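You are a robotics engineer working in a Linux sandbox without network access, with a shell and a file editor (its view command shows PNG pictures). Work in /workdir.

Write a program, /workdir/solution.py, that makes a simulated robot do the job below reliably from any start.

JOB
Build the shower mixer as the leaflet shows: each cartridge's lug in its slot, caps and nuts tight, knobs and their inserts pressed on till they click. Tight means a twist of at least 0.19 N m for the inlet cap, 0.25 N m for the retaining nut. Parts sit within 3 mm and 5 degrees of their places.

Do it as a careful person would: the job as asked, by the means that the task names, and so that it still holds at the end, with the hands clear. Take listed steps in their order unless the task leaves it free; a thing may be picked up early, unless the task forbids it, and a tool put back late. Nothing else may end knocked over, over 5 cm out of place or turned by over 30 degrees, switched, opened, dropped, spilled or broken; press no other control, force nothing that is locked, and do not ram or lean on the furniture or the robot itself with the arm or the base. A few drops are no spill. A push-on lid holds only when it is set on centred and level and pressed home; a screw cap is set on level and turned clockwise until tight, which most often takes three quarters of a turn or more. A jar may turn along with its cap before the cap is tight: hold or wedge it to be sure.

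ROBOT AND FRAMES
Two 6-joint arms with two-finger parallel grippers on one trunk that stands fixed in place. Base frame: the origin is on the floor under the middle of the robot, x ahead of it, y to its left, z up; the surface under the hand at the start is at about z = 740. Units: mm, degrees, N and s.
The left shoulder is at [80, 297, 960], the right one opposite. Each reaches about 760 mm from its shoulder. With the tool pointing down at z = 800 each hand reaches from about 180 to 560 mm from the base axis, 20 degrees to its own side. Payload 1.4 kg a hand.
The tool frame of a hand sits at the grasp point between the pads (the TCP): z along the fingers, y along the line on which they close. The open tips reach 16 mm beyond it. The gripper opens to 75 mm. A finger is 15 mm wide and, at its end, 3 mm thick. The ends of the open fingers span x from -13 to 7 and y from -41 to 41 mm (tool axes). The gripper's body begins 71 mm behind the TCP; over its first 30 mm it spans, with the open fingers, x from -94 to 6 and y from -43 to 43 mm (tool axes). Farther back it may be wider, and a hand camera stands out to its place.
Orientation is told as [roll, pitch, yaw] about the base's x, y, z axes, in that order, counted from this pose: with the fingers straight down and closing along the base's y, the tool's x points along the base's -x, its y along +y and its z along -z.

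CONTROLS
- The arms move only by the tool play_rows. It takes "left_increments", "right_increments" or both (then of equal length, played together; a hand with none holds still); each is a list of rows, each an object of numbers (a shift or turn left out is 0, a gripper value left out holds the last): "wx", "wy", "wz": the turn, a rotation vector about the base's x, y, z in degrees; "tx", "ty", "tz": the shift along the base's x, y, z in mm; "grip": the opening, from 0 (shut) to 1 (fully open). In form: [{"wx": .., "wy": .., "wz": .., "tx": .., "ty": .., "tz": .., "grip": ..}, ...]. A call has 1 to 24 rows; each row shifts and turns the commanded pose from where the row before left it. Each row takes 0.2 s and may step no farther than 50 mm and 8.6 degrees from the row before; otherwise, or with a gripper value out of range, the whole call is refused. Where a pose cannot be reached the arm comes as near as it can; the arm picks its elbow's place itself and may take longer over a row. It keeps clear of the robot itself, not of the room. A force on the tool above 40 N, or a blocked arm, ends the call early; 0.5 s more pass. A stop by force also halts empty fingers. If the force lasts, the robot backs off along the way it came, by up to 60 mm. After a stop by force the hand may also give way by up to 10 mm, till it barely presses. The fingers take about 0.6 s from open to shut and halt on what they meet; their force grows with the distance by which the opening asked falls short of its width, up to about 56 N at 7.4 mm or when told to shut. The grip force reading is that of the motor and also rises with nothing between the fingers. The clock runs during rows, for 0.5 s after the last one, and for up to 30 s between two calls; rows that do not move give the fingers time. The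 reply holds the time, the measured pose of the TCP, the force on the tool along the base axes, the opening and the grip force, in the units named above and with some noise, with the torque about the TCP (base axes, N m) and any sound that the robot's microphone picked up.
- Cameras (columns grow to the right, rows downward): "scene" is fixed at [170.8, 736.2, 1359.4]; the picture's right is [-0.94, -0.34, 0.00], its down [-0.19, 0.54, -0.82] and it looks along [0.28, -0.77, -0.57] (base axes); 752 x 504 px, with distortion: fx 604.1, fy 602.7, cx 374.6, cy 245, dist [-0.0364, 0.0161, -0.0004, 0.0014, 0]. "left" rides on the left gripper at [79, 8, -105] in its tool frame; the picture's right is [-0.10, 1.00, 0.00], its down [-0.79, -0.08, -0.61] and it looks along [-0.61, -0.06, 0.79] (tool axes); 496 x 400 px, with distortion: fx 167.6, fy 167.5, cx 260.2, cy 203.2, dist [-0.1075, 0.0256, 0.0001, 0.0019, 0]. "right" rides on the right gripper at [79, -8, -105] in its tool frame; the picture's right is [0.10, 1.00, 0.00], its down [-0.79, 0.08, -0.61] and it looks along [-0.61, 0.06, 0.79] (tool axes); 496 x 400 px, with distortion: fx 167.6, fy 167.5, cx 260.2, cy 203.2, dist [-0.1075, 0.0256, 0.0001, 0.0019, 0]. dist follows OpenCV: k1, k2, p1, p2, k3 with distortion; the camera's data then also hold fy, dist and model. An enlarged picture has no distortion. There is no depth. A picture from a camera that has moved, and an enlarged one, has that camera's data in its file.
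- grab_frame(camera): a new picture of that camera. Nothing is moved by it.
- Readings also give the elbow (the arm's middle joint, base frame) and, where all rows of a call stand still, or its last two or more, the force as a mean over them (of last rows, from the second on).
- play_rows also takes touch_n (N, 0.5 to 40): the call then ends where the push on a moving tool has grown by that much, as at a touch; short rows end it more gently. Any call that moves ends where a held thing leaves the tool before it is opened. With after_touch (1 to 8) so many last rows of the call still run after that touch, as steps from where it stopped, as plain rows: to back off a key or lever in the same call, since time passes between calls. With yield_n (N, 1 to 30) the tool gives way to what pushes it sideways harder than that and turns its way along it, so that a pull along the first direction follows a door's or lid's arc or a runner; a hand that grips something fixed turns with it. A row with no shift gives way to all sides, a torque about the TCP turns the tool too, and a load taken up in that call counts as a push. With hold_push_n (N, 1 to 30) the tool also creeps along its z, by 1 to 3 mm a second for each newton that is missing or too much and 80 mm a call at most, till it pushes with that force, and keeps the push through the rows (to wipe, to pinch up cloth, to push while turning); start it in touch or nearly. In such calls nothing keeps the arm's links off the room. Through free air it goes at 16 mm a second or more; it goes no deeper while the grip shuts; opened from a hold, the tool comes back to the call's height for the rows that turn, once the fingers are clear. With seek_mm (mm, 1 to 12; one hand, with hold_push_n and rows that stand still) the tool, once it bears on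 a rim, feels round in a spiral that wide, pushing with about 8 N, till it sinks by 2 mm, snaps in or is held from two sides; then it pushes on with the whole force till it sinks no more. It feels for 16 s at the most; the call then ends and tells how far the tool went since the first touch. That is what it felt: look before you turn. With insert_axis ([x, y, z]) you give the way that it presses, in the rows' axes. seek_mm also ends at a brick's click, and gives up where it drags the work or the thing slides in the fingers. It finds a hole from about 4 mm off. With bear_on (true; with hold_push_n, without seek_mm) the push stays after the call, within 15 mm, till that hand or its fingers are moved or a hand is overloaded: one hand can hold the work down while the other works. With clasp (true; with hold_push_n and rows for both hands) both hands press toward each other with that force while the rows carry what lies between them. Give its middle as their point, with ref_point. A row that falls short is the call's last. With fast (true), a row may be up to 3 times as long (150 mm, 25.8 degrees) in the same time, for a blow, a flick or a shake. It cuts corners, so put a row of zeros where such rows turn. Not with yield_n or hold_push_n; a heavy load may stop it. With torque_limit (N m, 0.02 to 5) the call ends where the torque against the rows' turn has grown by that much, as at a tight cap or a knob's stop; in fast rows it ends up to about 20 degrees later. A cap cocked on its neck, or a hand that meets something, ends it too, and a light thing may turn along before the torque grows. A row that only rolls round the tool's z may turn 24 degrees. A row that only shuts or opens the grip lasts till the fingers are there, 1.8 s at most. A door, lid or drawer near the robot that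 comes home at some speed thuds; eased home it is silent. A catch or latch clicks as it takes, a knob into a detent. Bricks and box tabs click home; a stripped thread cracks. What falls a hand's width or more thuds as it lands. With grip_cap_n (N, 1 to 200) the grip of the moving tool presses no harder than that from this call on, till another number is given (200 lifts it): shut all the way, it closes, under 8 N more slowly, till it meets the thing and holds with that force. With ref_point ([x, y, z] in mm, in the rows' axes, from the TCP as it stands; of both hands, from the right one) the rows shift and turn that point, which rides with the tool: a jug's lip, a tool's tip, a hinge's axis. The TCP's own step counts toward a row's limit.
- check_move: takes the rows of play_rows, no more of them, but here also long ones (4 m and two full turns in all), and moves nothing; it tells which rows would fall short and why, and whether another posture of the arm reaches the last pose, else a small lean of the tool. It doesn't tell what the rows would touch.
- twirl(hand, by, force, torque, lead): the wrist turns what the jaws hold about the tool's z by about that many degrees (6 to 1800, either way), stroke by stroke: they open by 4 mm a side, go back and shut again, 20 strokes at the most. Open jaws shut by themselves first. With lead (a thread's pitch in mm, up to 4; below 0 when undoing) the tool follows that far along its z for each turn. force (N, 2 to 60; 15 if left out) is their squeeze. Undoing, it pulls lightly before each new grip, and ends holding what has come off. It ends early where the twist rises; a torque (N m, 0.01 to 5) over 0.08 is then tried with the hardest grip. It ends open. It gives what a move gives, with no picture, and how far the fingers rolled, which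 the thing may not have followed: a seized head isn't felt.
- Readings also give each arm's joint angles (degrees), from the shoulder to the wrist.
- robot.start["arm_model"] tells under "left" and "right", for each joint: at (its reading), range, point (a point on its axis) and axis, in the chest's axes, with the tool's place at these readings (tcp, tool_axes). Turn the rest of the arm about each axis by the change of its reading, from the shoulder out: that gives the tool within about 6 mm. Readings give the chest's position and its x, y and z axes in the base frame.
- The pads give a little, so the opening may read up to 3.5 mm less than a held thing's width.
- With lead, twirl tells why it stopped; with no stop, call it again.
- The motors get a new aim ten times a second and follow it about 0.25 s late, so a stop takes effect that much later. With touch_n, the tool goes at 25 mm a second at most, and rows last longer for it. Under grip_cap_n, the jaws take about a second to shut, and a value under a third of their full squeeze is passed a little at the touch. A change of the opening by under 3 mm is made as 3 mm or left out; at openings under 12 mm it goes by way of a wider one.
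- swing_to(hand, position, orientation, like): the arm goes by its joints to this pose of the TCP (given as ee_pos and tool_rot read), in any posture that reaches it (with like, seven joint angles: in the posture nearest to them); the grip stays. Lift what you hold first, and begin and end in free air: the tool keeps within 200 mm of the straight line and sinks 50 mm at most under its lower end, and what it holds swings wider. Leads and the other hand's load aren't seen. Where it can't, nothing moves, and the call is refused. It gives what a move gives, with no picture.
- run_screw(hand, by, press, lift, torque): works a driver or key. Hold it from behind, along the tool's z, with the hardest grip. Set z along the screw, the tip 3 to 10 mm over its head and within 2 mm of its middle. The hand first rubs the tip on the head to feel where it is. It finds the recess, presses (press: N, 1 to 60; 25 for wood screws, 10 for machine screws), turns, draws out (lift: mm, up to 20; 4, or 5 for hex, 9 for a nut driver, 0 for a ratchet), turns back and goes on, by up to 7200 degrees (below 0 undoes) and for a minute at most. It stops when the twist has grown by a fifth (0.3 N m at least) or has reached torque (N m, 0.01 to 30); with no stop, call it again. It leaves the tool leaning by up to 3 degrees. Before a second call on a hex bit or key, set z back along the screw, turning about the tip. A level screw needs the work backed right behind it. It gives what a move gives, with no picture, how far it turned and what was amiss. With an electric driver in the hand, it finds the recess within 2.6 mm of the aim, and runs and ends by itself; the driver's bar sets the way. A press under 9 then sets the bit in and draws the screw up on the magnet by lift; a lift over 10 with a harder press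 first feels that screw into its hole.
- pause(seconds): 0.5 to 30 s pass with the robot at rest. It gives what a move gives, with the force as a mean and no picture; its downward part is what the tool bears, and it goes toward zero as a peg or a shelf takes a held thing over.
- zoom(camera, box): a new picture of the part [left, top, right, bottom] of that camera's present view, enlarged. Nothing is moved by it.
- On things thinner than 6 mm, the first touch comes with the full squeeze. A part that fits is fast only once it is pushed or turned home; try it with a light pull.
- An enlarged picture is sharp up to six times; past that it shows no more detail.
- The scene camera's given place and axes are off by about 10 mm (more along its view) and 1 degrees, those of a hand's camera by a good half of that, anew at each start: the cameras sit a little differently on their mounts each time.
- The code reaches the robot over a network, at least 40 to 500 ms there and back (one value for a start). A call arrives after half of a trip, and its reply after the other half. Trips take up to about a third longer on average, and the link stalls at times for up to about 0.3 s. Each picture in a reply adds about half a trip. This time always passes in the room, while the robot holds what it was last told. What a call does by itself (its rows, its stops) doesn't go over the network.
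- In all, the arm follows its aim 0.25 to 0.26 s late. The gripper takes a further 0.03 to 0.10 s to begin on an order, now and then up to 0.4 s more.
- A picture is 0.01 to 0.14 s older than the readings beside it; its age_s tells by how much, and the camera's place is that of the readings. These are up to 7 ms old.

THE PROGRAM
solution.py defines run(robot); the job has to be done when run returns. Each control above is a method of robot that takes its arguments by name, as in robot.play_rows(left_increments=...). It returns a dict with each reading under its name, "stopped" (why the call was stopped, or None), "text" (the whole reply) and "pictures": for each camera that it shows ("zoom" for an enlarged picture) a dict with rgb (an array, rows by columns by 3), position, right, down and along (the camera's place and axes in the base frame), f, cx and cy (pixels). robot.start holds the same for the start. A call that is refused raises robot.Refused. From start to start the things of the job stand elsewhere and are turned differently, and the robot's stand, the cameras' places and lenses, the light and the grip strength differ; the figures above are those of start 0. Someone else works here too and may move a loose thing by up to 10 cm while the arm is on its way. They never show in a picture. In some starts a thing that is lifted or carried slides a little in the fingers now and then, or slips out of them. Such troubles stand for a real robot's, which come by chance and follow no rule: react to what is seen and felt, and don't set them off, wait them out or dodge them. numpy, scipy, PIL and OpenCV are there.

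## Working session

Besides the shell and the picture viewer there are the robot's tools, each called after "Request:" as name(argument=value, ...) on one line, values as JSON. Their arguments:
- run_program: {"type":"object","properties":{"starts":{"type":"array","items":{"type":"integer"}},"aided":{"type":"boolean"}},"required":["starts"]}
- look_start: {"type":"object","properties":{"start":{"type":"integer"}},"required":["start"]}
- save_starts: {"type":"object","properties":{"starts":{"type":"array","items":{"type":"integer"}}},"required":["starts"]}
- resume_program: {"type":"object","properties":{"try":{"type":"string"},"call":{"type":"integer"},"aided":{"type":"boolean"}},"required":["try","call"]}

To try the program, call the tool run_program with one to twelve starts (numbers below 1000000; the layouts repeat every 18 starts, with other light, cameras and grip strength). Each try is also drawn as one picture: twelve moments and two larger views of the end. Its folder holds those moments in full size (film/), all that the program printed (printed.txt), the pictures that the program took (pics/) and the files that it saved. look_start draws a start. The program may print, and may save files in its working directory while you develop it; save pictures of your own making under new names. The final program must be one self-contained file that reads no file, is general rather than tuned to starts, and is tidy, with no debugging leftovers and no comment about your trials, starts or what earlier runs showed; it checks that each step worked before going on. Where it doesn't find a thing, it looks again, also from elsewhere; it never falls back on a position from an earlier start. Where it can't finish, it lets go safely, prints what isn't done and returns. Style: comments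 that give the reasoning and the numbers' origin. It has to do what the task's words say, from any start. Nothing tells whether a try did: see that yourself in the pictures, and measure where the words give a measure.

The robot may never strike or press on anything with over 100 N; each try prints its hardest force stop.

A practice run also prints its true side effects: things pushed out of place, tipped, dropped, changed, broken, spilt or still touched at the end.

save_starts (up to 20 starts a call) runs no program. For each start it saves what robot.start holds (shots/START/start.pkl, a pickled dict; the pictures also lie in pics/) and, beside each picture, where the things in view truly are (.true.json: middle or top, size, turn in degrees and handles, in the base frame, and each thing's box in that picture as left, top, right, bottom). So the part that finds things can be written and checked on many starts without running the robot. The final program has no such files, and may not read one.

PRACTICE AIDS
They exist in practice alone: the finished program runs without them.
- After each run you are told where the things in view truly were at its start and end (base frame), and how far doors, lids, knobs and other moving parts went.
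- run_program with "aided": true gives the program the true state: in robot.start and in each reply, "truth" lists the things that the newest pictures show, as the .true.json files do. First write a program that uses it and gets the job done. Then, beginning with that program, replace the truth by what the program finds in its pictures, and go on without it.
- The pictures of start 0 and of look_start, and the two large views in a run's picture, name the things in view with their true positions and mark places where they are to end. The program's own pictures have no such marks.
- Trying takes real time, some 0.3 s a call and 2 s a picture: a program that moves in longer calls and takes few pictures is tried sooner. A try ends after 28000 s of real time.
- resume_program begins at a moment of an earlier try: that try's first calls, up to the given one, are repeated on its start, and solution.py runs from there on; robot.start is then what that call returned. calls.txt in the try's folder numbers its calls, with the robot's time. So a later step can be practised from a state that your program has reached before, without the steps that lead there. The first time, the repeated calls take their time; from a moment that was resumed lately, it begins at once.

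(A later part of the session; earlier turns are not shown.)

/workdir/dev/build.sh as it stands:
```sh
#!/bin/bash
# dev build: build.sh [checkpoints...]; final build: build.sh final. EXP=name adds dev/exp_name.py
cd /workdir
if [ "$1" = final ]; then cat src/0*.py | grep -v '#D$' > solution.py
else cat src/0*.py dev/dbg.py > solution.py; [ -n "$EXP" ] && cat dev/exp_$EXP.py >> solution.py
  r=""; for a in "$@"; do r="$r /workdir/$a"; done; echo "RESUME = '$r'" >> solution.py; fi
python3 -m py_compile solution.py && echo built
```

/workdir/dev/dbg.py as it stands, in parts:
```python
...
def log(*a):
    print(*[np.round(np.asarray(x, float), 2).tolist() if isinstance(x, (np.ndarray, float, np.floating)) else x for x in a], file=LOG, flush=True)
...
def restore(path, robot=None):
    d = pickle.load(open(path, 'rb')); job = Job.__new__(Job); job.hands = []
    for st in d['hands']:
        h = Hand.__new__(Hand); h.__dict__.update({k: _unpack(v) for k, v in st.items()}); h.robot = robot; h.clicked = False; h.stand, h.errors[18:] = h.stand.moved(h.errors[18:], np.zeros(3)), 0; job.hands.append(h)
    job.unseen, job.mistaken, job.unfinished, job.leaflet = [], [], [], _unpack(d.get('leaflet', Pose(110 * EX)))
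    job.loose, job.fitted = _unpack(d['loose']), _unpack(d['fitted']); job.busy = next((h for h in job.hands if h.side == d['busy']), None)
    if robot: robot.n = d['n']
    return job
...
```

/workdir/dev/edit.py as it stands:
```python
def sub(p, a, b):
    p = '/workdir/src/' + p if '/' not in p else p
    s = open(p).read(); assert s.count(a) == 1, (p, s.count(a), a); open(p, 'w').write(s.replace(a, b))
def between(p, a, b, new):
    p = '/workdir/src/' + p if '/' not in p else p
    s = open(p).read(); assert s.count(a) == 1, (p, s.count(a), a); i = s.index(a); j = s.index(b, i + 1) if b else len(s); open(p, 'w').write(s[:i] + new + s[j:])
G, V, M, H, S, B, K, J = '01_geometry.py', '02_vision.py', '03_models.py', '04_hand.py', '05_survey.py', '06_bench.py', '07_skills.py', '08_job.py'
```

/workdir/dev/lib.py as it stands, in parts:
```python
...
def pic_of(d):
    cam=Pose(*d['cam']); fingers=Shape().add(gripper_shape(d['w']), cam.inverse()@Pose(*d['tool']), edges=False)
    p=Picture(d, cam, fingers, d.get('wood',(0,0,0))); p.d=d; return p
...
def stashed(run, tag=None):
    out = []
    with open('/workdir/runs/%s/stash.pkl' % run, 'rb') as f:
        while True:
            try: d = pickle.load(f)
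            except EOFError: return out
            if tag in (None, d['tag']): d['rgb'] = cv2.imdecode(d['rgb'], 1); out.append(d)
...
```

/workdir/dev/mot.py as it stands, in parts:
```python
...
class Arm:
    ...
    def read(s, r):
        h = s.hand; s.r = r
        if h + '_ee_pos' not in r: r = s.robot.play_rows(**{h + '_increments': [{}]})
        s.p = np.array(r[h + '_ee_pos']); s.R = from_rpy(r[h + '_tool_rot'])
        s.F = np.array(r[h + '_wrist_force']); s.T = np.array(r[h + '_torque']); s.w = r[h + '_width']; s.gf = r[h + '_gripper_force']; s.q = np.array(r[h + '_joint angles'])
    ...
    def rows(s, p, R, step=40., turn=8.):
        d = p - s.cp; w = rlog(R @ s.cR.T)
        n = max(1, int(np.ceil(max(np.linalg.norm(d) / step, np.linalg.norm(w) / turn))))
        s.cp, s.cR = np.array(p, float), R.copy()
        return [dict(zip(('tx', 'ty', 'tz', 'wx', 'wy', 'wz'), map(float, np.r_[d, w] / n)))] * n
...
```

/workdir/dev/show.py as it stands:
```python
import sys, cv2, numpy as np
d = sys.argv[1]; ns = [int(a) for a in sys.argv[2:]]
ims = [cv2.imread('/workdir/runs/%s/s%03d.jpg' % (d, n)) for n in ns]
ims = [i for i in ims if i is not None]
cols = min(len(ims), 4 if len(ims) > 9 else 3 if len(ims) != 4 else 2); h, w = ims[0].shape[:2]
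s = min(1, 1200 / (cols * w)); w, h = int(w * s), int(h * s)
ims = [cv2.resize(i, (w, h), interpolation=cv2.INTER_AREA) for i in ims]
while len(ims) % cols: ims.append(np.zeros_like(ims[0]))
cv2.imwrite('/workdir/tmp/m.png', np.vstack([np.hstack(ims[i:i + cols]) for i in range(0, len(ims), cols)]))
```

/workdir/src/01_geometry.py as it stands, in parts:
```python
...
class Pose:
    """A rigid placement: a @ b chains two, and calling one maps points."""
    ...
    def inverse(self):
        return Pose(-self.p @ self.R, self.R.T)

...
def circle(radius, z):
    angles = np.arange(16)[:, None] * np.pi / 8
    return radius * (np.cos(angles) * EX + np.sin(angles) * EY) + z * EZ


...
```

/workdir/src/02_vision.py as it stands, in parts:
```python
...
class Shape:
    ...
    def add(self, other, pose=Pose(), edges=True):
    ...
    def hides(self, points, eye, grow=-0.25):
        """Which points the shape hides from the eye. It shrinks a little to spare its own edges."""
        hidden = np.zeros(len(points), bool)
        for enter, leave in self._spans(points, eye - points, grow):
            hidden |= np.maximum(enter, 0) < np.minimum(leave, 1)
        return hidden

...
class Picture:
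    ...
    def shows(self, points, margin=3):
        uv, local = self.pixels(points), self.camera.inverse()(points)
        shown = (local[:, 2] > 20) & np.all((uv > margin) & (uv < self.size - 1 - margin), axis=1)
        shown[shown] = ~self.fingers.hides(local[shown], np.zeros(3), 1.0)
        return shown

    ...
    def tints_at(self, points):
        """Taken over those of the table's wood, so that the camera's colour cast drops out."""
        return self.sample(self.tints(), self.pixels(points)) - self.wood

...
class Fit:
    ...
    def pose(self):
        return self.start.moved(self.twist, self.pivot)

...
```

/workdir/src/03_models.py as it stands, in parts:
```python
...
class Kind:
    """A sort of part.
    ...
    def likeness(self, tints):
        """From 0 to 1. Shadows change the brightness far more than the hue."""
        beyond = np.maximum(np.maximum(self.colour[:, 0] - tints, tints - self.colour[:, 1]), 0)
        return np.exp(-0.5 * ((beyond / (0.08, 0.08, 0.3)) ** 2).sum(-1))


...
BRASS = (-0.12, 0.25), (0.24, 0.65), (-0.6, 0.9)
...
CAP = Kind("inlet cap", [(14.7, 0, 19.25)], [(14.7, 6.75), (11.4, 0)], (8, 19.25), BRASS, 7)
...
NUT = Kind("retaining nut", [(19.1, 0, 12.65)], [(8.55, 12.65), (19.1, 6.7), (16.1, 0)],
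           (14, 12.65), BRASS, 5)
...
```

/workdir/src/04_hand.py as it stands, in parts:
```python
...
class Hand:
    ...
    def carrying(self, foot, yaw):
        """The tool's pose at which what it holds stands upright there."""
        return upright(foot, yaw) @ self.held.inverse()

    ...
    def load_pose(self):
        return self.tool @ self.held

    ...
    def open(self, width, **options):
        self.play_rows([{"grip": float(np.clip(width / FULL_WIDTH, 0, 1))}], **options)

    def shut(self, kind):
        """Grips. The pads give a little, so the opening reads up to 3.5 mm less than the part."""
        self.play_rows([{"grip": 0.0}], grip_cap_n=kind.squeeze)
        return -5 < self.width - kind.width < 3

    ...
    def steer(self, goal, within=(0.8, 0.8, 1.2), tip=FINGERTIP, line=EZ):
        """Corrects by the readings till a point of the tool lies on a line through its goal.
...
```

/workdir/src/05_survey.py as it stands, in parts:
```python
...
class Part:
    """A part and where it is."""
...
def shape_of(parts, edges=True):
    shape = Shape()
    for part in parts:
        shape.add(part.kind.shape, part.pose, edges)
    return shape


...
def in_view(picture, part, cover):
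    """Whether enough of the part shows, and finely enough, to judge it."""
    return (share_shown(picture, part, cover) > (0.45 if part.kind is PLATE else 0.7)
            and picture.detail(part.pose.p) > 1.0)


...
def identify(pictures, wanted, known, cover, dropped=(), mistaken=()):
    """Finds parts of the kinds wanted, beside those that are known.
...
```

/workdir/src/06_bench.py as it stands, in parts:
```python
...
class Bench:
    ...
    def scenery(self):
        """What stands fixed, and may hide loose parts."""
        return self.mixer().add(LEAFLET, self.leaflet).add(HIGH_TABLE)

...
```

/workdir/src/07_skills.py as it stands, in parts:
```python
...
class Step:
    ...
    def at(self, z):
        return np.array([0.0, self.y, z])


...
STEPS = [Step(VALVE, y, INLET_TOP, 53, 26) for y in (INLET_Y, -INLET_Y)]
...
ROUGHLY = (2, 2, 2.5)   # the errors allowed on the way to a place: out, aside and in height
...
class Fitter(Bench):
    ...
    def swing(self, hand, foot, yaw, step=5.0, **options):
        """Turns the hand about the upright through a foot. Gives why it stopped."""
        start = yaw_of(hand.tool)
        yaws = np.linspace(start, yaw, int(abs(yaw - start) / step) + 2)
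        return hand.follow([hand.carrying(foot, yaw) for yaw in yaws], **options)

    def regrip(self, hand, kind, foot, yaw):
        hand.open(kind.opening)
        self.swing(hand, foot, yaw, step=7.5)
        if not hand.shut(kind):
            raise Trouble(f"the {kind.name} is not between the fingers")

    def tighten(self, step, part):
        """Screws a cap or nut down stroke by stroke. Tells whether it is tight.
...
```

```bash
cd /workdir; python3 dev/show.py 079_start62 22 23 24 25; grep -n "def identify" -A62 src/05_survey.py; python3 - <<'EOF'
import pickle, numpy as np
f=open('runs/079_start56/trace.pkl','rb'); rows=[]
try:
    while True: rows.append(pickle.load(f))
except EOFError: pass
for n,names,k,r in rows:
    if 941<n<972 and 'right_increments' in k: print(n, names[:3], len(k['right_increments']), r['right_width'], r['stopped'], r['right_ee_pos'], r['right_tool_rot'], r['right_wrist_force'])
EOF
```

```text
185:def identify(pictures, wanted, known, cover, dropped=(), mistaken=()):
186-    """Finds parts of the kinds wanted, beside those that are known.
187-
188-    Kinds that were `dropped` may lie any way up. What was `mistaken` before is passed over.
189-
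190-    A template also fits pieces of other things, but seldom from two sides. So each candidate is
191-    rated in all pictures that show it, and of two rivals the one that explains more edges wins.
192-    """
193-    ledges = [(shape_of([part]), PLATE.height) for part in known if part.kind is PLATE]
194-    ledges += [(BOARD, BOARD_TOP)] if dropped else []
195-    kinds = [way for kind in dict.fromkeys(wanted)
196-             for way in [kind] + (kind.falls if kind in dropped else [])]
197-    rated = []
198-    for picture, kind in itertools.product(pictures, kinds):
199-        for pose in likely_poses(picture, kind, cover, ledges):
200-            part = Part(kind, pose)
201-            if (any(other.kind is kind and alike(other.pose, pose, 5) for _, other, _ in rated)
202-                    or any(other.kind is kind and alike(other.pose, pose, 20) for other in mistaken)
203-                    or not in_view(picture, part, cover)):
204-                continue
205-            sure, part.pose = rate(picture, part, cover)
206-            if sure > SURE:
207-                views = [(view.detail(pose.p) ** 2, rate(view, part, cover, 3)[0])
208-                         for view in pictures if view is not picture and in_view(view, part, cover)]
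209-                weights, rates = zip((picture.detail(pose.p) ** 2, sure), *views)
210-                sure = np.average(rates, weights=weights)
211-                length = len(kind.shape.edges(pose.inverse()(picture.camera.p), 2)[0])
212-                rated.append(((sure - SURE + 0.08) * np.sqrt(length), part, picture.camera.p))
213-                part.sure = sure  #D
214-    identify.rated = rated  #D
215-    chosen, wanted = [], list(wanted)
216-    for evidence, part, eye in sorted(rated, key=lambda entry: -entry[0]):
217-        kind, others = part.kind, shape_of(known + chosen)
218-        middle = kind.hull.mean(0)
219-        inside = np.vstack([middle + share * (kind.hull - middle) for share in (0.1, 0.4, 0.7)])
220-        if (evidence > 0 and kind.proper in wanted and others.distance(part.pose(inside)).min() > 0
221-                and not others.hides(part.pose([kind.patch.mean(0)]), eye)[0]):
222-            chosen.append(part)
223-            wanted.remove(kind.proper)
224-    return chosen
225-
226-
942 ['play_rows', 'play', 'play_angles'] 24 36.6 None [562.3, 2.7, 818.4] [-3.2, -41.7, -16.7] [-4.2, -1.8, 1.2]
943 ['play_rows', 'play', 'play_angles'] 1 36.6 None [562.3, 2.8, 818.4] [-3.2, -41.7, -16.7] [-4.1, -2.6, 0.4]
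944 ['play_rows', 'open', 'regrip'] 1 54.6 None [563.3, 1.7, 819.2] [-3.4, -42.2, -16.8] [0.1, -0.1, 0.6]
945 ['play_rows', 'play', 'play_angles'] 14 54.6 None [574.0, -9.0, 817.9] [2.3, -42.7, 78.5] [-3.0, -0.9, -0.3]
946 ['play_rows', 'shut', 'regrip'] 1 36.6 None [571.8, -9.1, 817.0] [3.2, -42.9, 78.2] [-1.7, -1.3, 1.4]
947 ['play_rows', 'play', 'play_angles'] 24 36.6 None [563.2, 3.2, 817.9] [-3.2, -42.0, -16.3] [-3.2, -1.7, 0.5]
948 ['play_rows', 'play', 'play_angles'] 1 36.6 None [563.2, 3.2, 817.9] [-3.2, -42.0, -16.3] [-2.5, -2.4, 0.4]
949 ['play_rows', 'open', 'regrip'] 1 54.6 None [564.0, 2.9, 816.8] [-3.1, -42.1, -16.8] [-2.3, -1.9, -0.3]
950 ['play_rows', 'play', 'play_angles'] 15 54.6 None [572.3, -10.2, 816.9] [2.9, -42.6, 78.3] [-3.8, -1.0, 0.2]
951 ['play_rows', 'shut', 'regrip'] 1 0.0 None [576.6, -13.4, 823.3] [2.2, -43.1, 78.5] [1.3, -0.5, 1.7]
952 ['play_rows', 'open', 'recover'] 1 16.0 None [582.9, -14.9, 823.7] [0.1, -43.2, 79.5] [0.5, -0.6, 0.8]
953 ['play_rows', 'play', 'play_angles'] 7 16.0 None [577.3, -22.2, 871.9] [0.1, -42.9, 79.5] [0.1, 0.1, -0.7]
954 ['play_rows', 'open', 'look_on'] 1 54.1 None [577.3, -21.9, 875.6] [-0.3, -43.1, 79.8] [0.8, -0.1, 0.9]
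955 ['play_rows', 'play', 'play_angles'] 20 54.1 None [546.9, -21.2, 893.3] [-0.1, -26.0, 31.2] [-2.0, -1.5, -0.9]
957 ['play_rows', 'open', 'take_hold'] 1 54.1 None [546.9, -21.1, 893.4] [-0.1, -26.1, 31.2] [-2.2, -1.3, -0.7]
958 ['play_rows', 'play', 'play_angles'] 20 54.1 None [573.2, -4.2, 844.1] [1.6, -42.9, 78.8] [0.8, -0.3, -0.4]
960 ['play_rows', 'play', 'play_angles'] 2 54.1 None [570.8, -9.7, 818.2] [3.9, -41.9, 77.5] [1.4, 0.3, 0.4]
961 ['play_rows', 'play', 'play_angles'] 2 54.1 None [573.7, -7.8, 819.9] [3.0, -42.5, 78.3] [-0.1, -0.8, 0.2]
962 ['play_rows', 'play', 'play_angles'] 2 54.1 None [574.7, -7.1, 817.9] [2.8, -42.5, 78.5] [1.2, 0.4, 0.6]
963 ['play_rows', 'play', 'play_angles'] 2 54.1 None [574.4, -7.2, 817.6] [2.9, -42.5, 78.5] [-0.1, 0.1, 0.1]
964 ['play_rows', 'play', 'play_angles'] 2 54.1 None [572.1, -8.1, 814.9] [3.4, -42.2, 78.1] [1.6, -0.2, 0.7]
965 ['play_rows', 'shut', 'take_hold'] 1 37.6 None [571.2, -8.0, 814.3] [3.7, -42.2, 78.1] [1.3, -0.8, 1.7]
966 ['play_rows', 'play', 'play_angles'] 24 37.4 None [562.6, 4.4, 815.0] [-4.7, -41.1, -15.7] [-3.8, -2.9, -0.3]
967 ['play_rows', 'play', 'play_angles'] 1 37.4 None [562.6, 4.4, 815.1] [-4.7, -41.1, -15.7] [-3.2, -2.1, -0.5]
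968 ['play_rows', 'open', 'regrip'] 1 54.4 None [565.1, 4.1, 817.2] [-4.8, -42.4, -15.9] [-0.3, -0.4, 1.0]
969 ['play_rows', 'play', 'play_angles'] 14 54.4 None [576.0, -5.4, 823.8] [1.5, -43.3, 79.1] [-2.2, -0.3, -0.3]
970 ['play_rows', 'shut', 'regrip'] 1 8.8 None [573.6, -5.1, 822.3] [2.9, -43.3, 78.6] [-2.3, -0.4, 0.4]
971 ['play_rows', 'open', 'recover'] 1 24.8 None [573.2, -4.7, 822.3] [3.1, -43.3, 78.5] [-2.6, -0.4, 0.9]
```

View /workdir/tmp/m.png

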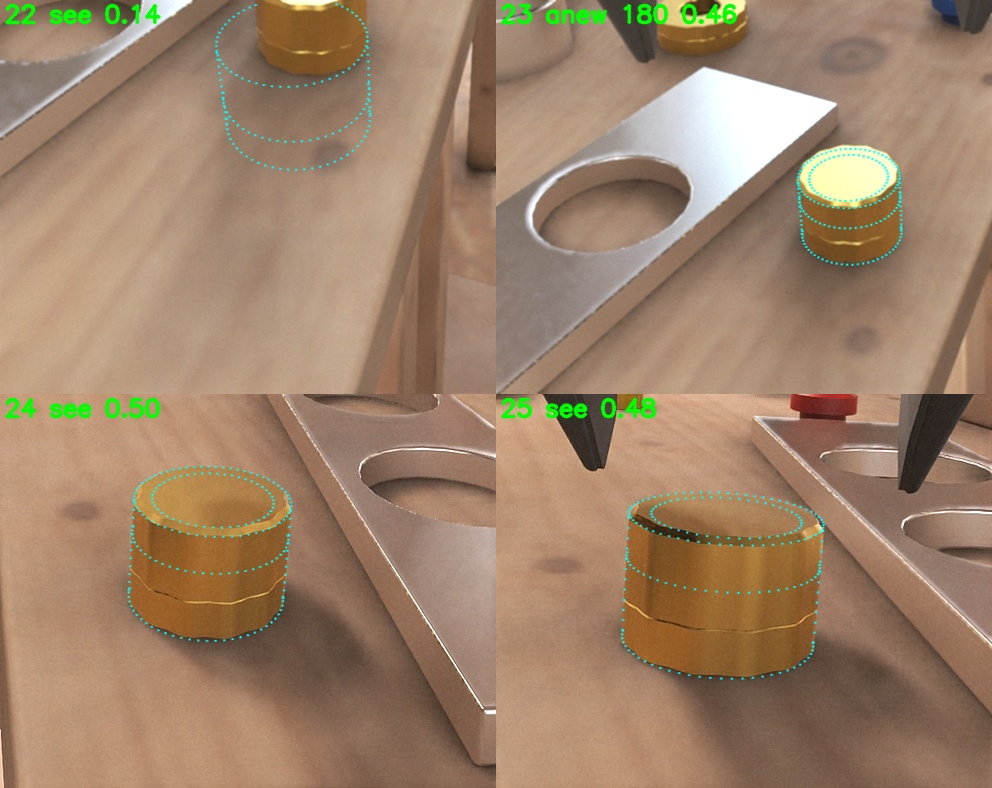

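```bash
cd /workdir; python3 - <<'EOF'
import re, glob, numpy as np
out={}
for r in sorted(glob.glob('runs/069_*')+glob.glob('runs/07[129]_*')):
    k=lean=None
    for l in open(r+'/log.txt', errors='replace'):
        if l.startswith('=== STEP'): k=int(l.split()[2])
        elif l.startswith('TURN'): lean=int(l.split()[2])
        elif l.startswith('  stroke') and k in (4,5,8,9):
            v=[float(x) for x in re.findall(r'-?\d+\.?\d*', l)[:5]]
            nominal=(54 if k<6 else 62)-1.6*min(v[1],1070)/360
            y={4:94,5:-94,8:37,9:-37}[k]
            out.setdefault(('cap' if k<6 else 'nut',lean),[]).append((v[2],v[3]-y,v[4]-nominal))
for key,v in sorted(out.items()):
    v=np.array(v); print(key,len(v),'x',np.percentile(v[:,0],[2,50,98]).round(1),'y',np.percentile(v[:,1],[2,50,98]).round(1),'z',np.percentile(v[:,2],[0,2,16,50,84,98,100]).round(1))
EOF
grep -a -c "not between" runs/069_*/log.txt runs/07[129]_*/log.txt | grep -v ":0"; grep -n "def grasp_pose" -A14 src/*.py; sed -n 56,137p src/03_models.py; grep -n "def colour_match" -A18 src/05_survey.py;  grep -n "def rate" -A16 src/05_survey.py
```

```text
('cap', 30) 588 x [-3.1 -0.2  2.7] y [-2.5  0.7  3.7] z [-5.6 -2.8 -0.7  1.   2.7  4.4  5.1]
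('cap', 35) 60 x [-3.3 -1.2  2.2] y [-0.3  0.5  2.5] z [-2.6 -1.7 -0.6  0.8  2.5  3.7  3.8]
('cap', 38) 12 x [-2.  -1.6  0.3] y [-0.   0.6  1.1] z [-3.4 -3.3 -2.5 -1.8 -1.5 -1.2 -1.1]
('cap', 40) 12 x [-2.  -1.2  0.5] y [0.9 1.2 1.9] z [-1.1 -1.  -0.6  0.9  1.6  1.9  1.9]
('nut', 30) 492 x [-2.3  0.   2.9] y [-1.9  0.5  2.4] z [-5.2 -3.2 -1.1  0.9  3.1  5.   7.4]
('nut', 35) 72 x [-5.7  0.7  2.7] y [-2.8  0.6  3.2] z [-7.4 -6.9 -0.7  1.2  2.7  3.8  4. ]
('nut', 38) 48 x [-5.  -1.4  1. ] y [-0.3  0.7  1.9] z [-1.7 -1.6 -0.2  1.9  3.3  6.7  6.8]
('nut', 40) 12 x [-4.8 -3.  -0.4] y [0.7 1.1 2.1] z [-1.4 -1.   1.7  2.8  3.6  4.7  4.8]
('nut', 41) 24 x [-3.6 -1.8  0.9] y [0.1 0.5 2.3] z [-1.7 -1.6 -1.  -0.1  0.9  1.5  1.7]
('nut', 44) 25 x [-4.8 -2.2  1.6] y [-0.6  1.6  3.1] z [-5.6 -5.2 -3.  -0.4  2.8  4.7  5. ]
runs/069_start31/log.txt:1
runs/072_start38/log.txt:2
runs/079_start56/log.txt:2
src/06_bench.py:24:def grasp_pose(foot, hold, yaw, lean, beyond=0):
src/06_bench.py-25-    """The tool with its lowest corner `hold` above a part's foot and just short of its axis.
src/06_bench.py-26-
src/06_bench.py-27-    `beyond` slides it further ahead, along the fingers' ends.
src/06_bench.py-28-    """
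src/06_bench.py-29-    axes = tool_axes(yaw, lean)
src/06_bench.py-30-    short = np.copysign(np.clip(1.7 / np.tan(np.radians(abs(lean) + 0.1)), 3, 7), lean)
src/06_bench.py-31-    corner = foot + hold * EZ - short * rot(yaw * EZ)[:, 0]
src/06_bench.py-32-    return Pose(corner - axes @ (TIP_EDGES[int(lean < 0)] + beyond * EX), axes)
src/06_bench.py-33-
src/06_bench.py-34-
src/06_bench.py-35-def resting_pose(hull, spot, axes):
src/06_bench.py-36-    """The tool's pose at which what it holds (`hull`, in the tool's frame) rests on a spot."""
src/06_bench.py-37-    hull = hull @ axes.T
src/06_bench.py-38-    lowest = min(hull[:, 2].min(), (TIP_EDGES @ axes.T)[:, 2].min() - 2)
        self.radius, self.height = self.widest[0], max(steps[-1][2], patch[1])
        self.width = 2 * max(r for r, _, top in steps if top > hold)
        self.hold, self.squeeze, self.colour = hold, squeeze, np.array(colour)
        self.patch = circle(*patch)
        self.round = True                       # whether it is the same from all sides
        self.proper, self.tilt = self, 0        # see `fallen`
        self.falls = []

    def fallen(self, tilt, hues=None):
        """This kind tipped over toward x, as a kind of its own. It is held by its widest step."""
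        radius, low, high = self.widest
        middle = max((low + high) / 2, 8)
        tipped = Pose(R=rot(tilt * EY)) @ Pose(-middle * EZ)
        rest = tipped.shifted(-tipped(self.hull)[:, 2].min() * EZ)
        kind = copy.copy(self)
        kind.tilt, kind.round, kind.falls = tilt, tilt == 180, []
        kind.shape, kind.hull = Shape().add(self.shape, rest), rest(self.hull)
        kind.radius = np.linalg.norm(kind.hull[:, :2], axis=1).max()
        kind.width, kind.height = 2 * radius, kind.hull[:, 2].max()
        kind.hold = max(2.5, rest(middle * EZ)[2] - (3 if kind.round else 9))
        # Its flank has about the hue of its top, but any brightness.
        kind.patch = rest(circle(radius, (low + 3 * high) / 4))
        kind.colour = np.vstack([(hues or self.colour[:2]) + np.array([-0.08, 0.08]), (-9, 9)])
        return kind

    @property
    def opening(self):
        return self.width + 16

    def likeness(self, tints):
        """From 0 to 1. Shadows change the brightness far more than the hue."""
        beyond = np.maximum(np.maximum(self.colour[:, 0] - tints, tints - self.colour[:, 1]), 0)
        return np.exp(-0.5 * ((beyond / (0.08, 0.08, 0.3)) ** 2).sum(-1))


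# Ranges of the three tints (see Picture.tints), wide enough for lit and shaded faces.
BRASS = (-0.12, 0.25), (0.24, 0.65), (-0.6, 0.9)
BLUE = (-0.75, -0.2), (-0.95, -0.42), (-1.0, 0.2)
INSERT = [(8.5, 0, 7), (13, 7, 13.3), (10.4, 13.3, 15.8)]

# The thin plastic of valve and filter gets about half of the full squeeze.
VALVE = Kind("check valve", [(8.05, 0.9, 14.3)], [(5.55, 15), (8.1, 4.05), (8.1, 5.55)],
             (3, 15), [(-1.2, -0.5), (0.07, 0.55), (-0.4, 0.4)], 8, squeeze=30)
FILTER = Kind("inlet filter", [(7.9, 0.65, 12.6)], [(6.4, 13.65)],
              (3, 13.65), [(-0.28, -0.08), (-0.28, -0.08), (-0.5, 0.4)], 7.5, squeeze=30)
CAP = Kind("inlet cap", [(14.7, 0, 19.25)], [(14.7, 6.75), (11.4, 0)], (8, 19.25), BRASS, 7)
THERMOSTAT = Kind("thermostatic cartridge", [(13, 0, 37.5), (7.8, 37.5, 42), (4.9, 42, 80)],
                  [(13, 3.1), (13, 5), (13, 24), (13, 26)], (13, 31), BRASS, 50)
DIVERTER = Kind("diverter cartridge", [(13, 0, 26), (7.6, 26, 30.5), (4.9, 30.5, 68)],
                [(13, 4), (13, 5.7), (13, 13), (13, 14.7)], (13, 20), BLUE, 38)
NUT = Kind("retaining nut", [(19.1, 0, 12.65)], [(8.55, 12.65), (19.1, 6.7), (16.1, 0)],
           (14, 12.65), BRASS, 5)
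RING = Kind("temperature stop ring", [(11.55, 0, 10.75)], [(5.9, 10.75), (5.9, 0)],
            (9, 10.75), [(-0.08, 0.15), (0.7, 1.8), (-0.1, 0.7)], 4)
SLEEVE = Kind("trim sleeve", [(24.5, 0, 25.8), (22.5, 25.8, 41.7)], [(20, 41.7), (20, 0)],
              (10, 41.7), [(-0.1, 0.1), (-0.1, 0.1), (-1.4, -0.4)], 28)
# The top of either knob can shine grey. Their flanks differ: one is a mirror, the other black.
HEAT_KNOB = Kind("temperature knob", [(20.8, 0, 31.6)],
                 [(10.4, 31.6), (20.8, 14.6), (20.8, 24.8), (5.8, 0)],
                 (20.8, 10), [(-0.18, 0.05), (-0.18, 0.05), (-0.35, 0.6)], 12)
FLOW_KNOB = Kind("flow knob", [(20.8, 0, 26)], [(10.4, 26), (5.8, 0)],
                 (20.8, 10), [(-0.18, -0.03), (-0.18, -0.05), (-1.4, -0.62)], 10)
RED_INSERT = Kind("red knob insert", INSERT, [],
                  (6, 15.8), [(0.55, 1.2), (-0.2, 0.05), (-1.1, -0.3)], 8)
BLUE_INSERT = Kind("blue knob insert", INSERT, [], (6, 15.8), BLUE, 8)

# The plate mirrors anything, so it has no colour. It is too long to span and too wide to reach
# across, and is held by the web between its holes, with a finger in each.
PLATE = Kind("face plate", [(13.3, 0, 9)], [], (0, 9), [(-9, 9)] * 3, 5)
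PLATE.shape, PLATE.radius = Shape().box((-30, -116, 0), (30, 116, 9)), 120
PLATE.hull, PLATE.round = np.mgrid[-30:31:20, -116:117:29, 0:10:9].reshape(3, -1).T, False
PLATE.shape.circles += [(np.array([0, y, 9]), EZ, 23.3) for y in (SEAT_Y, -SEAT_Y)]

# How a dropped part may come to rest. Filter and ring look the same either way up, a cartridge
# cannot stand on its stem, and an insert also rests on the rims of both its head and its stem.
for _kind, _tilts in ((FILTER, [90]), (RING, [90]), (THERMOSTAT, [90]), (DIVERTER, [90]),
                      (CAP, [90, 180]), (NUT, [90, 180]), (SLEEVE, [90, 180]),
                      (HEAT_KNOB, [90, 180]), (FLOW_KNOB, [90, 180]),
                      (RED_INSERT, [57, 90, 180]), (BLUE_INSERT, [57, 90, 180])):
    _kind.falls = [_kind.fallen(tilt) for tilt in _tilts]
VALVE.falls = [VALVE.fallen(tilt, [(-0.2, -0.05)] * 2) for tilt in (90, 180)]   # a white flank
VALVE.falls[1].patch = VALVE.patch      # only the colour of its top tells which way up it is
113:def colour_match(picture, part, cover):
114-    eye, kind = picture.camera.p, part.kind
115-    points = part.pose(kind.patch[~kind.shape.hides(kind.patch, part.pose.inverse()(eye))])
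116-    points = points[picture.shows(points) & ~cover.hides(points, eye)]
117-    if kind is PLATE or len(points) == 0:
118-        return float(kind is PLATE)
119-    return kind.likeness(np.median(picture.tints_at(points), axis=0))
120-
121-
122-def rate(picture, part, cover, doubt=2.0):
123-    """How sure it is that the part stands about there, by edges and colour, and just where."""
124-    fit = Fit([picture], part.kind.shape, part.pose, doubt_of(part.kind, doubt, 0.5),
125-              part.pose.p, cover).search().refine((2.5, 1.6, 1.1))
126-    sure = fit.support * colour_match(picture, Part(part.kind, fit.pose), cover)
127-    return sure, on_foot(fit.pose, part.pose.p[2])
128-
129-
130-def likely_spots(picture, kind, shape, cover, ledges=(), yaws=(0,)):
131-    """The poses at which the shape's edges show best, the colour being right, best first.
122:def rate(picture, part, cover, doubt=2.0):
123-    """How sure it is that the part stands about there, by edges and colour, and just where."""
124-    fit = Fit([picture], part.kind.shape, part.pose, doubt_of(part.kind, doubt, 0.5),
125-              part.pose.p, cover).search().refine((2.5, 1.6, 1.1))
126-    sure = fit.support * colour_match(picture, Part(part.kind, fit.pose), cover)
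127-    return sure, on_foot(fit.pose, part.pose.p[2])
128-
129-
130-def likely_spots(picture, kind, shape, cover, ledges=(), yaws=(0,)):
131-    """The poses at which the shape's edges show best, the colour being right, best first.
132-
133-    They are on the table, or on one of the `ledges`: low things, each a shape and its height.
134-    """
135-    cell, eye, found = 30, picture.camera.p, []
136-    centres = np.mgrid[-270:190:cell, -390:331:cell, 0:1].reshape(3, -1).T.astype(float)
137-    shifts = np.mgrid[-cell / 2:cell / 2:1.5, -cell / 2:cell / 2:1.5, 0:1].reshape(3, -1).T
138-    size = min(kind.proper.widest[0], kind.height / 2)
```

```bash
cd /workdir; ls -t tmp/*.py | head -8; cat tmp/ck.py; for f in $(grep -l "take_stock" tmp/*.py | xargs ls -t | head -2); do echo "# $f"; cat $f; done; grep -n "patch" src/0[5-8]*.py | cut -c1-140
```

```text
tmp/t89.py
tmp/e88.py
tmp/t87.py
tmp/t86.py
tmp/e86.py
tmp/t85.py
tmp/t84.py
tmp/t83.py
exec(open('/workdir/dev/lib.py').read())
import os
_src = open('/workdir/dev/dbg.py').read()
exec(_src[_src.index('def _unpack'):_src.index('def checkpoint')]); exec(_src[_src.index('def restore'):_src.index('_do = Job.do')])
# tmp/t86.py
exec(open('/workdir/tmp/ck.py').read())
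import multiprocessing as mp
log=lambda *a: None
def one(run):
    try: ds=stashed(run,'scan')[:14]; job=restore('runs/%s/ck0.pkl'%run)
    except Exception as e: return run+' none'
    pics=[pic_of(d) for d in ds]; old=job.loose; job.loose=[]; job.unseen=job.missing(); job.take_stock(pics)
    same=lambda a,b: a.kind is b.kind and np.linalg.norm(a.pose.p-b.pose.p)<6
    return '%s n %d min %.2f new %s lost %s missing %s'%(run,len(job.loose),min(p.sure for p in job.loose),[(p.kind.name,round(float(p.sure),2),p.pose.p.round().tolist()) for p in job.loose if not any(same(p,o) for o in old)],[(p.kind.name,p.pose.p.round().tolist()) for p in old if not any(same(p,o) for o in job.loose)],[k.name for k in job.unseen])
runs=[os.path.basename(r) for r in sorted(glob.glob('runs/07[12]_*')+glob.glob('runs/069_*'))]
with mp.Pool(2) as P:
    for l in P.imap(one,runs): print(l,flush=True)
# tmp/e86.py
exec(open('/workdir/dev/edit.py').read())
sub(M, '''BRASS = (-0.1, 0.25), (0.3, 0.65), (-0.6, 0.9)
BLUE = (-0.75, -0.28), (-0.95, -0.45), (-0.8, 0.2)
''', '''BRASS = (-0.12, 0.25), (0.24, 0.65), (-0.6, 0.9)
BLUE = (-0.75, -0.2), (-0.95, -0.42), (-1.0, 0.2)
''')
sub(M, "[(-1.2, -0.55), (0.1, 0.55), (-0.4, 0.4)]", "[(-1.2, -0.5), (0.07, 0.55), (-0.4, 0.4)]")
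sub(M, "[(-0.28, -0.1), (-0.28, -0.1), (-0.5, 0.3)]", "[(-0.28, -0.08), (-0.28, -0.08), (-0.5, 0.4)]")
sub(M, "[(-0.08, 0.15), (0.8, 1.8), (-0.1, 0.7)]", "[(-0.08, 0.15), (0.7, 1.8), (-0.1, 0.7)]")
sub(M, "[(0.65, 1.2), (-0.2, 0.05), (-1.1, -0.3)]", "[(0.55, 1.2), (-0.2, 0.05), (-1.1, -0.3)]")
sub(M, '''HEAT_KNOB = Kind("temperature knob"''', '''# The top of either knob can shine grey. Their flanks differ: one is a mirror, the other black.
HEAT_KNOB = Kind("temperature knob"''')
sub(M, "(15.5, 31.6), [(-0.25, 0.03), (-0.25, 0.03), (-0.45, 0.9)], 12)", "(20.8, 10), [(-0.18, 0.05), (-0.18, 0.05), (-0.35, 0.6)], 12)")
sub(M, "(15.5, 26), [(-0.22, -0.04), (-0.22, -0.04), (-1.4, -0.45)], 10)", "(20.8, 10), [(-0.18, -0.03), (-0.18, -0.05), (-1.4, -0.62)], 10)")
sub(M, "# both their faces have one colour, so the edges must tell", "# their flanks do not tell which way up they are")
# a part that was never seen still stands
sub(B, '''        self.leaflet = Pose(110 * EX)
''', '''        self.unseen = []        # the kinds of the parts that have never shown, and so still stand
        self.leaflet = Pose(110 * EX)
''')
sub(B, '''    def take_stock(self, pictures, dropped=()):
        found = identify(pictures, self.missing(), self.loose, self.scenery(),
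                         dropped, self.mistaken)
        self.loose += found
''', '''    def dropped(self):
        """The kinds of the missing parts that may lie any way up."""
        return list(Counter(self.missing()) - Counter(self.unseen))

    def note(self, part):
        """Counts a part that has been found as loose."""
        if part.kind in self.unseen and part.kind not in self.dropped():
            self.unseen.remove(part.kind)
        self.loose.append(part)

    def take_stock(self, pictures):
        found = identify(pictures, self.missing(), self.loose, self.scenery(),
                         self.dropped(), self.mistaken)
        for part in found:
            self.note(part)
''')
sub(B, "self.take_stock(self.scan(hand, shift), self.missing())", "self.take_stock(self.scan(hand, shift))")
sub(B, "        dropped = self.missing() + [part", "        dropped = self.dropped() + [part")
sub(B, '''                self.loose.remove(twins[0])
            self.loose.append(new)
''', '''                self.loose.remove(twins[0])
            self.note(new)
''')
sub(B, "        self.unseen = []        # the kinds of the parts that have never shown, and so still stand\n",
       "        self.unseen = self.missing()    # the kinds of parts that have not shown yet: they stand\n")
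sub(G, "from collections import namedtuple", "from collections import Counter, namedtuple")
sub('/workdir/dev/dbg.py', "job.mistaken, job.unfinished, job.leaflet = [], [],", "job.unseen, job.mistaken, job.unfinished, job.leaflet = [], [], [],")
src/05_survey.py:115:    points = part.pose(kind.patch[~kind.shape.hides(kind.patch, part.pose.inverse()(eye))])
src/05_survey.py:147:            patch = kind.patch @ pose.R.T
src/05_survey.py:148:            tints = picture.tints_at(spots + patch[np.argmax(patch @ (eye - centre))])
src/05_survey.py:221:                and not others.hides(part.pose([kind.patch.mean(0)]), eye)[0]):
src/08_job.py:57:            # A cartridge's patch of colour is down in its bore, a sleeve's behind the stem.
src/08_job.py:69:        points = corners_of((0, -70, 9), (0, 70, 9)) if kind is PLATE else kind.patch
src/08_job.py:70:        points = part.pose(kind.patch * (2.1, 2.1, 1) if kind is SLEEVE else points)
```

```bash
cd /workdir; cat > tmp/t90.py <<'EOF'
exec(open('/workdir/tmp/ck.py').read())
import multiprocessing as mp
log=lambda *a: None
def one(run):
    ds=stashed(run,'scan')[:14]; job=restore('runs/%s/ck0.pkl'%run); out=[]
    for d in ds:
        pic=pic_of(d)
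        for p in job.loose:
            if p.kind not in (CAP,NUT): continue
            cover=shape_of([o for o in job.loose if o is not p]).add(job.scenery())
            if not in_view(pic,p,cover): continue
            row=[p.kind is NUT]
            for patch in (p.kind.patch, circle(p.kind.radius, p.kind.height*0.6), circle(p.kind.radius, p.kind.height*0.25)):
                eye=pic.camera.p; pts=p.pose(patch[~p.kind.shape.hides(patch,p.pose.inverse()(eye))]); pts=pts[pic.shows(pts)&~cover.hides(pts,eye)]
                t=np.median(pic.tints_at(pts),axis=0) if len(pts) else np.full(3,np.nan)
                row+=[*t,p.kind.likeness(t)]
            out.append(row)
    return out
runs=[os.path.basename(r) for r in sorted(glob.glob('runs/07[129]_*')+glob.glob('runs/069_*'))]
with mp.Pool(2) as P: A=np.array(sum(P.map(one,runs),[]),float)
np.set_printoptions(precision=2,suppress=True)
for nut in (0,1):
    B=A[A[:,0]==nut]; print('nut' if nut else 'cap',len(B))
    for i,n in enumerate(('top','flank .6','flank .25')):
        C=B[:,1+4*i:5+4*i]; C=C[~np.isnan(C[:,0])]
        print(' ',n,[np.percentile(C[:,k],[0,2,50,98,100]).round(2).tolist() for k in range(3)],'<0.8: %.3f'%(C[:,3]<.8).mean())
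EOF
time python3 tmp/t90.py
```

```text
cap 112
  top [[-0.16, -0.14, 0.08, 0.14, 0.16], [0.09, 0.21, 0.47, 0.52, 0.54], [-0.27, -0.23, -0.05, 0.51, 0.71]] <0.8: 0.018
  flank .6 [[0.06, 0.08, 0.17, 0.21, 0.22], [0.19, 0.2, 0.4, 0.49, 0.5], [-0.61, -0.55, -0.31, -0.2, -0.15]] <0.8: 0.000
  flank .25 [[-0.01, 0.01, 0.13, 0.2, 0.21], [-0.03, -0.01, 0.34, 0.47, 0.47], [-0.65, -0.62, -0.41, -0.25, -0.24]] <0.8: 0.116
nut 112
  top [[-0.06, -0.04, 0.08, 0.14, 0.16], [0.28, 0.37, 0.48, 0.52, 0.54], [-0.36, -0.28, -0.05, 0.41, 0.47]] <0.8: 0.000
  flank .6 [[0.04, 0.05, 0.11, 0.19, 0.19], [0.26, 0.29, 0.37, 0.46, 0.49], [-0.54, -0.52, -0.22, 0.06, 0.07]] <0.8: 0.000
  flank .25 [[0.06, 0.07, 0.15, 0.2, 0.21], [0.11, 0.19, 0.38, 0.49, 0.53], [-0.8, -0.73, -0.43, -0.25, -0.16]] <0.8: 0.036
real	0m5.401s
user	0m7.945s
sys	0m0.623s
```

```bash
cd /workdir; cat > tmp/t91.py <<'EOF'
exec(open('/workdir/tmp/ck.py').read())
log=lambda *a: None
out={}
for run in [os.path.basename(r) for r in sorted(glob.glob('runs/07[129]_*')+glob.glob('runs/069_*'))]:
    for d in stashed(run,'inspect'):
        if d['step'] not in (4,5,8,9): continue
        st=STEPS[d['step']]; pic=pic_of(d); eye=pic.camera.p; p=Part(st.kind,Pose(st.at(st.seat+2.5)))
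        for n,patch in (('top',p.kind.patch),('flank',circle(p.kind.radius, 12 if st.kind is CAP else 9))):
            pts=p.pose(patch[~p.kind.shape.hides(patch,p.pose.inverse()(eye))]); pts=pts[pic.shows(pts)]
            t=np.median(pic.tints_at(pts),axis=0); out.setdefault((st.kind.name,n),[]).append([*t,p.kind.likeness(t)])
for k,C in out.items():
    C=np.array(C); print(k,len(C),[np.percentile(C[:,i],[0,2,50,98,100]).round(2).tolist() for i in range(4)])
EOF
python3 tmp/t91.py
```

```text
('inlet cap', 'top') 114 [[0.01, 0.01, 0.07, 0.15, 0.15], [0.01, 0.45, 0.49, 0.54, 0.56], [-0.29, -0.25, -0.08, 0.09, 0.18], [0.01, 1.0, 1.0, 1.0, 1.0]]
('inlet cap', 'flank') 114 [[-0.01, 0.14, 0.18, 0.22, 0.22], [0.0, 0.44, 0.51, 0.57, 0.58], [-0.41, -0.38, -0.25, -0.12, -0.0], [0.01, 1.0, 1.0, 1.0, 1.0]]
('retaining nut', 'top') 121 [[-0.03, 0.0, 0.1, 0.15, 0.16], [0.01, 0.43, 0.51, 0.56, 0.58], [-0.27, -0.26, -0.1, 0.23, 0.33], [0.02, 1.0, 1.0, 1.0, 1.0]]
('retaining nut', 'flank') 121 [[0.06, 0.07, 0.15, 0.21, 0.21], [0.3, 0.33, 0.47, 0.59, 0.61], [-0.41, -0.36, -0.17, 0.08, 0.11], [1.0, 1.0, 1.0, 1.0, 1.0]]
```

```bash
cd /workdir; cp -r src old/src_079; python3 - <<'EOF'
exec(open('dev/edit.py').read())
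sub(M, '''CAP = Kind("inlet cap", [(14.7, 0, 19.25)], [(14.7, 6.75), (11.4, 0)], (8, 19.25), BRASS, 7)''',
'''# A cap's flat top can mirror a lamp, so its colour is taken on its flank.
CAP = Kind("inlet cap", [(14.7, 0, 19.25)], [(14.7, 6.75), (11.4, 0)], (14.7, 12), BRASS, 7)''')
sub(K, '''        self.swing(hand, foot, yaw, step=7.5)
        if not hand.shut(kind):''', '''        self.swing(hand, foot, yaw, step=7.5)
        if hand.load_pose.p[2] > foot[2] + 2.5:     # 4 mm too high, the pads slip off a nut
            log('  too high', hand.load_pose.p - foot)  #D
            hand.steer(hand.carrying(foot, yaw), ROUGHLY)
        if not hand.shut(kind):''')
EOF
sed -i "s/runs\/07\[12\]_\*/runs\/07[129]_*/" tmp/t86.py; time python3 tmp/t86.py | cut -c1-200; cat > tmp/t92.py <<'EOF'
exec(open('/workdir/tmp/ck.py').read())
log=lambda *a: None
job=restore('runs/079_start62/ck4.pkl'); pics=[pic_of(d) for d in stashed('079_start62','closer')[:5]]
cap=min((p for p in job.loose if p.kind is CAP), key=lambda p: p.pose.p[0]); job.loose.remove(cap)
for p in identify(pics,[CAP],job.loose,job.scenery(),[CAP]): print(p.kind.name,p.kind.tilt,p.sure,p.pose.p)
EOF
python3 tmp/t92.py
```

```text
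069_start24 n 18 min 0.56 new [] lost [] missing []
069_start26 n 18 min 0.59 new [] lost [] missing []
069_start28 n 18 min 0.56 new [('inlet cap', 0.64, [-227.0, -65.0, 0.0])] lost [('inlet cap', [-228.0, -58.0, 0.0])] missing []
069_start29 n 18 min 0.62 new [] lost [] missing []
069_start30 n 18 min 0.55 new [] lost [] missing []
069_start31 n 18 min 0.64 new [] lost [] missing []
069_start32 n 18 min 0.65 new [] lost [] missing []
071_start19 n 18 min 0.61 new [] lost [] missing []
071_start21 n 18 min 0.57 new [] lost [] missing []
071_start22 n 18 min 0.61 new [] lost [] missing []
071_start23 n 18 min 0.56 new [] lost [] missing []
071_start33 n 18 min 0.60 new [] lost [] missing []
071_start48 n 18 min 0.57 new [] lost [] missing []
071_start49 n 18 min 0.58 new [] lost [] missing []
072_start34 n 18 min 0.57 new [('flow knob', 0.78, [32.0, -292.0, 0.0]), ('temperature knob', 0.57, [-66.0, 255.0, 0.0])] lost [('temperature knob', [27.0, -290.0, 0.0])] missing []
072_start35 n 18 min 0.59 new [] lost [] missing []
072_start36 n 18 min 0.59 new [] lost [] missing []
072_start38 n 18 min 0.58 new [] lost [] missing []
072_start43 n 18 min 0.62 new [] lost [] missing []
072_start45 n 18 min 0.62 new [] lost [] missing []
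072_start67 n 18 min 0.64 new [] lost [] missing []
079_start52 n 18 min 0.63 new [] lost [] missing []
079_start56 n 18 min 0.56 new [] lost [] missing []
079_start57 n 18 min 0.60 new [] lost [] missing []
079_start62 n 18 min 0.55 new [] lost [] missing []
079_start64 n 18 min 0.55 new [] lost [] missing []
079_start66 n 18 min 0.56 new [] lost [] missing []
079_start85 n 18 min 0.61 new [] lost [] missing []
inlet cap 0 0.6383708729989838 [-231.04 -105.86    0.  ]
real	3m59.770s
user	7m52.499s
sys	0m0.765s
```

```bash
cd /workdir; dev/build.sh
```

```text
built
```

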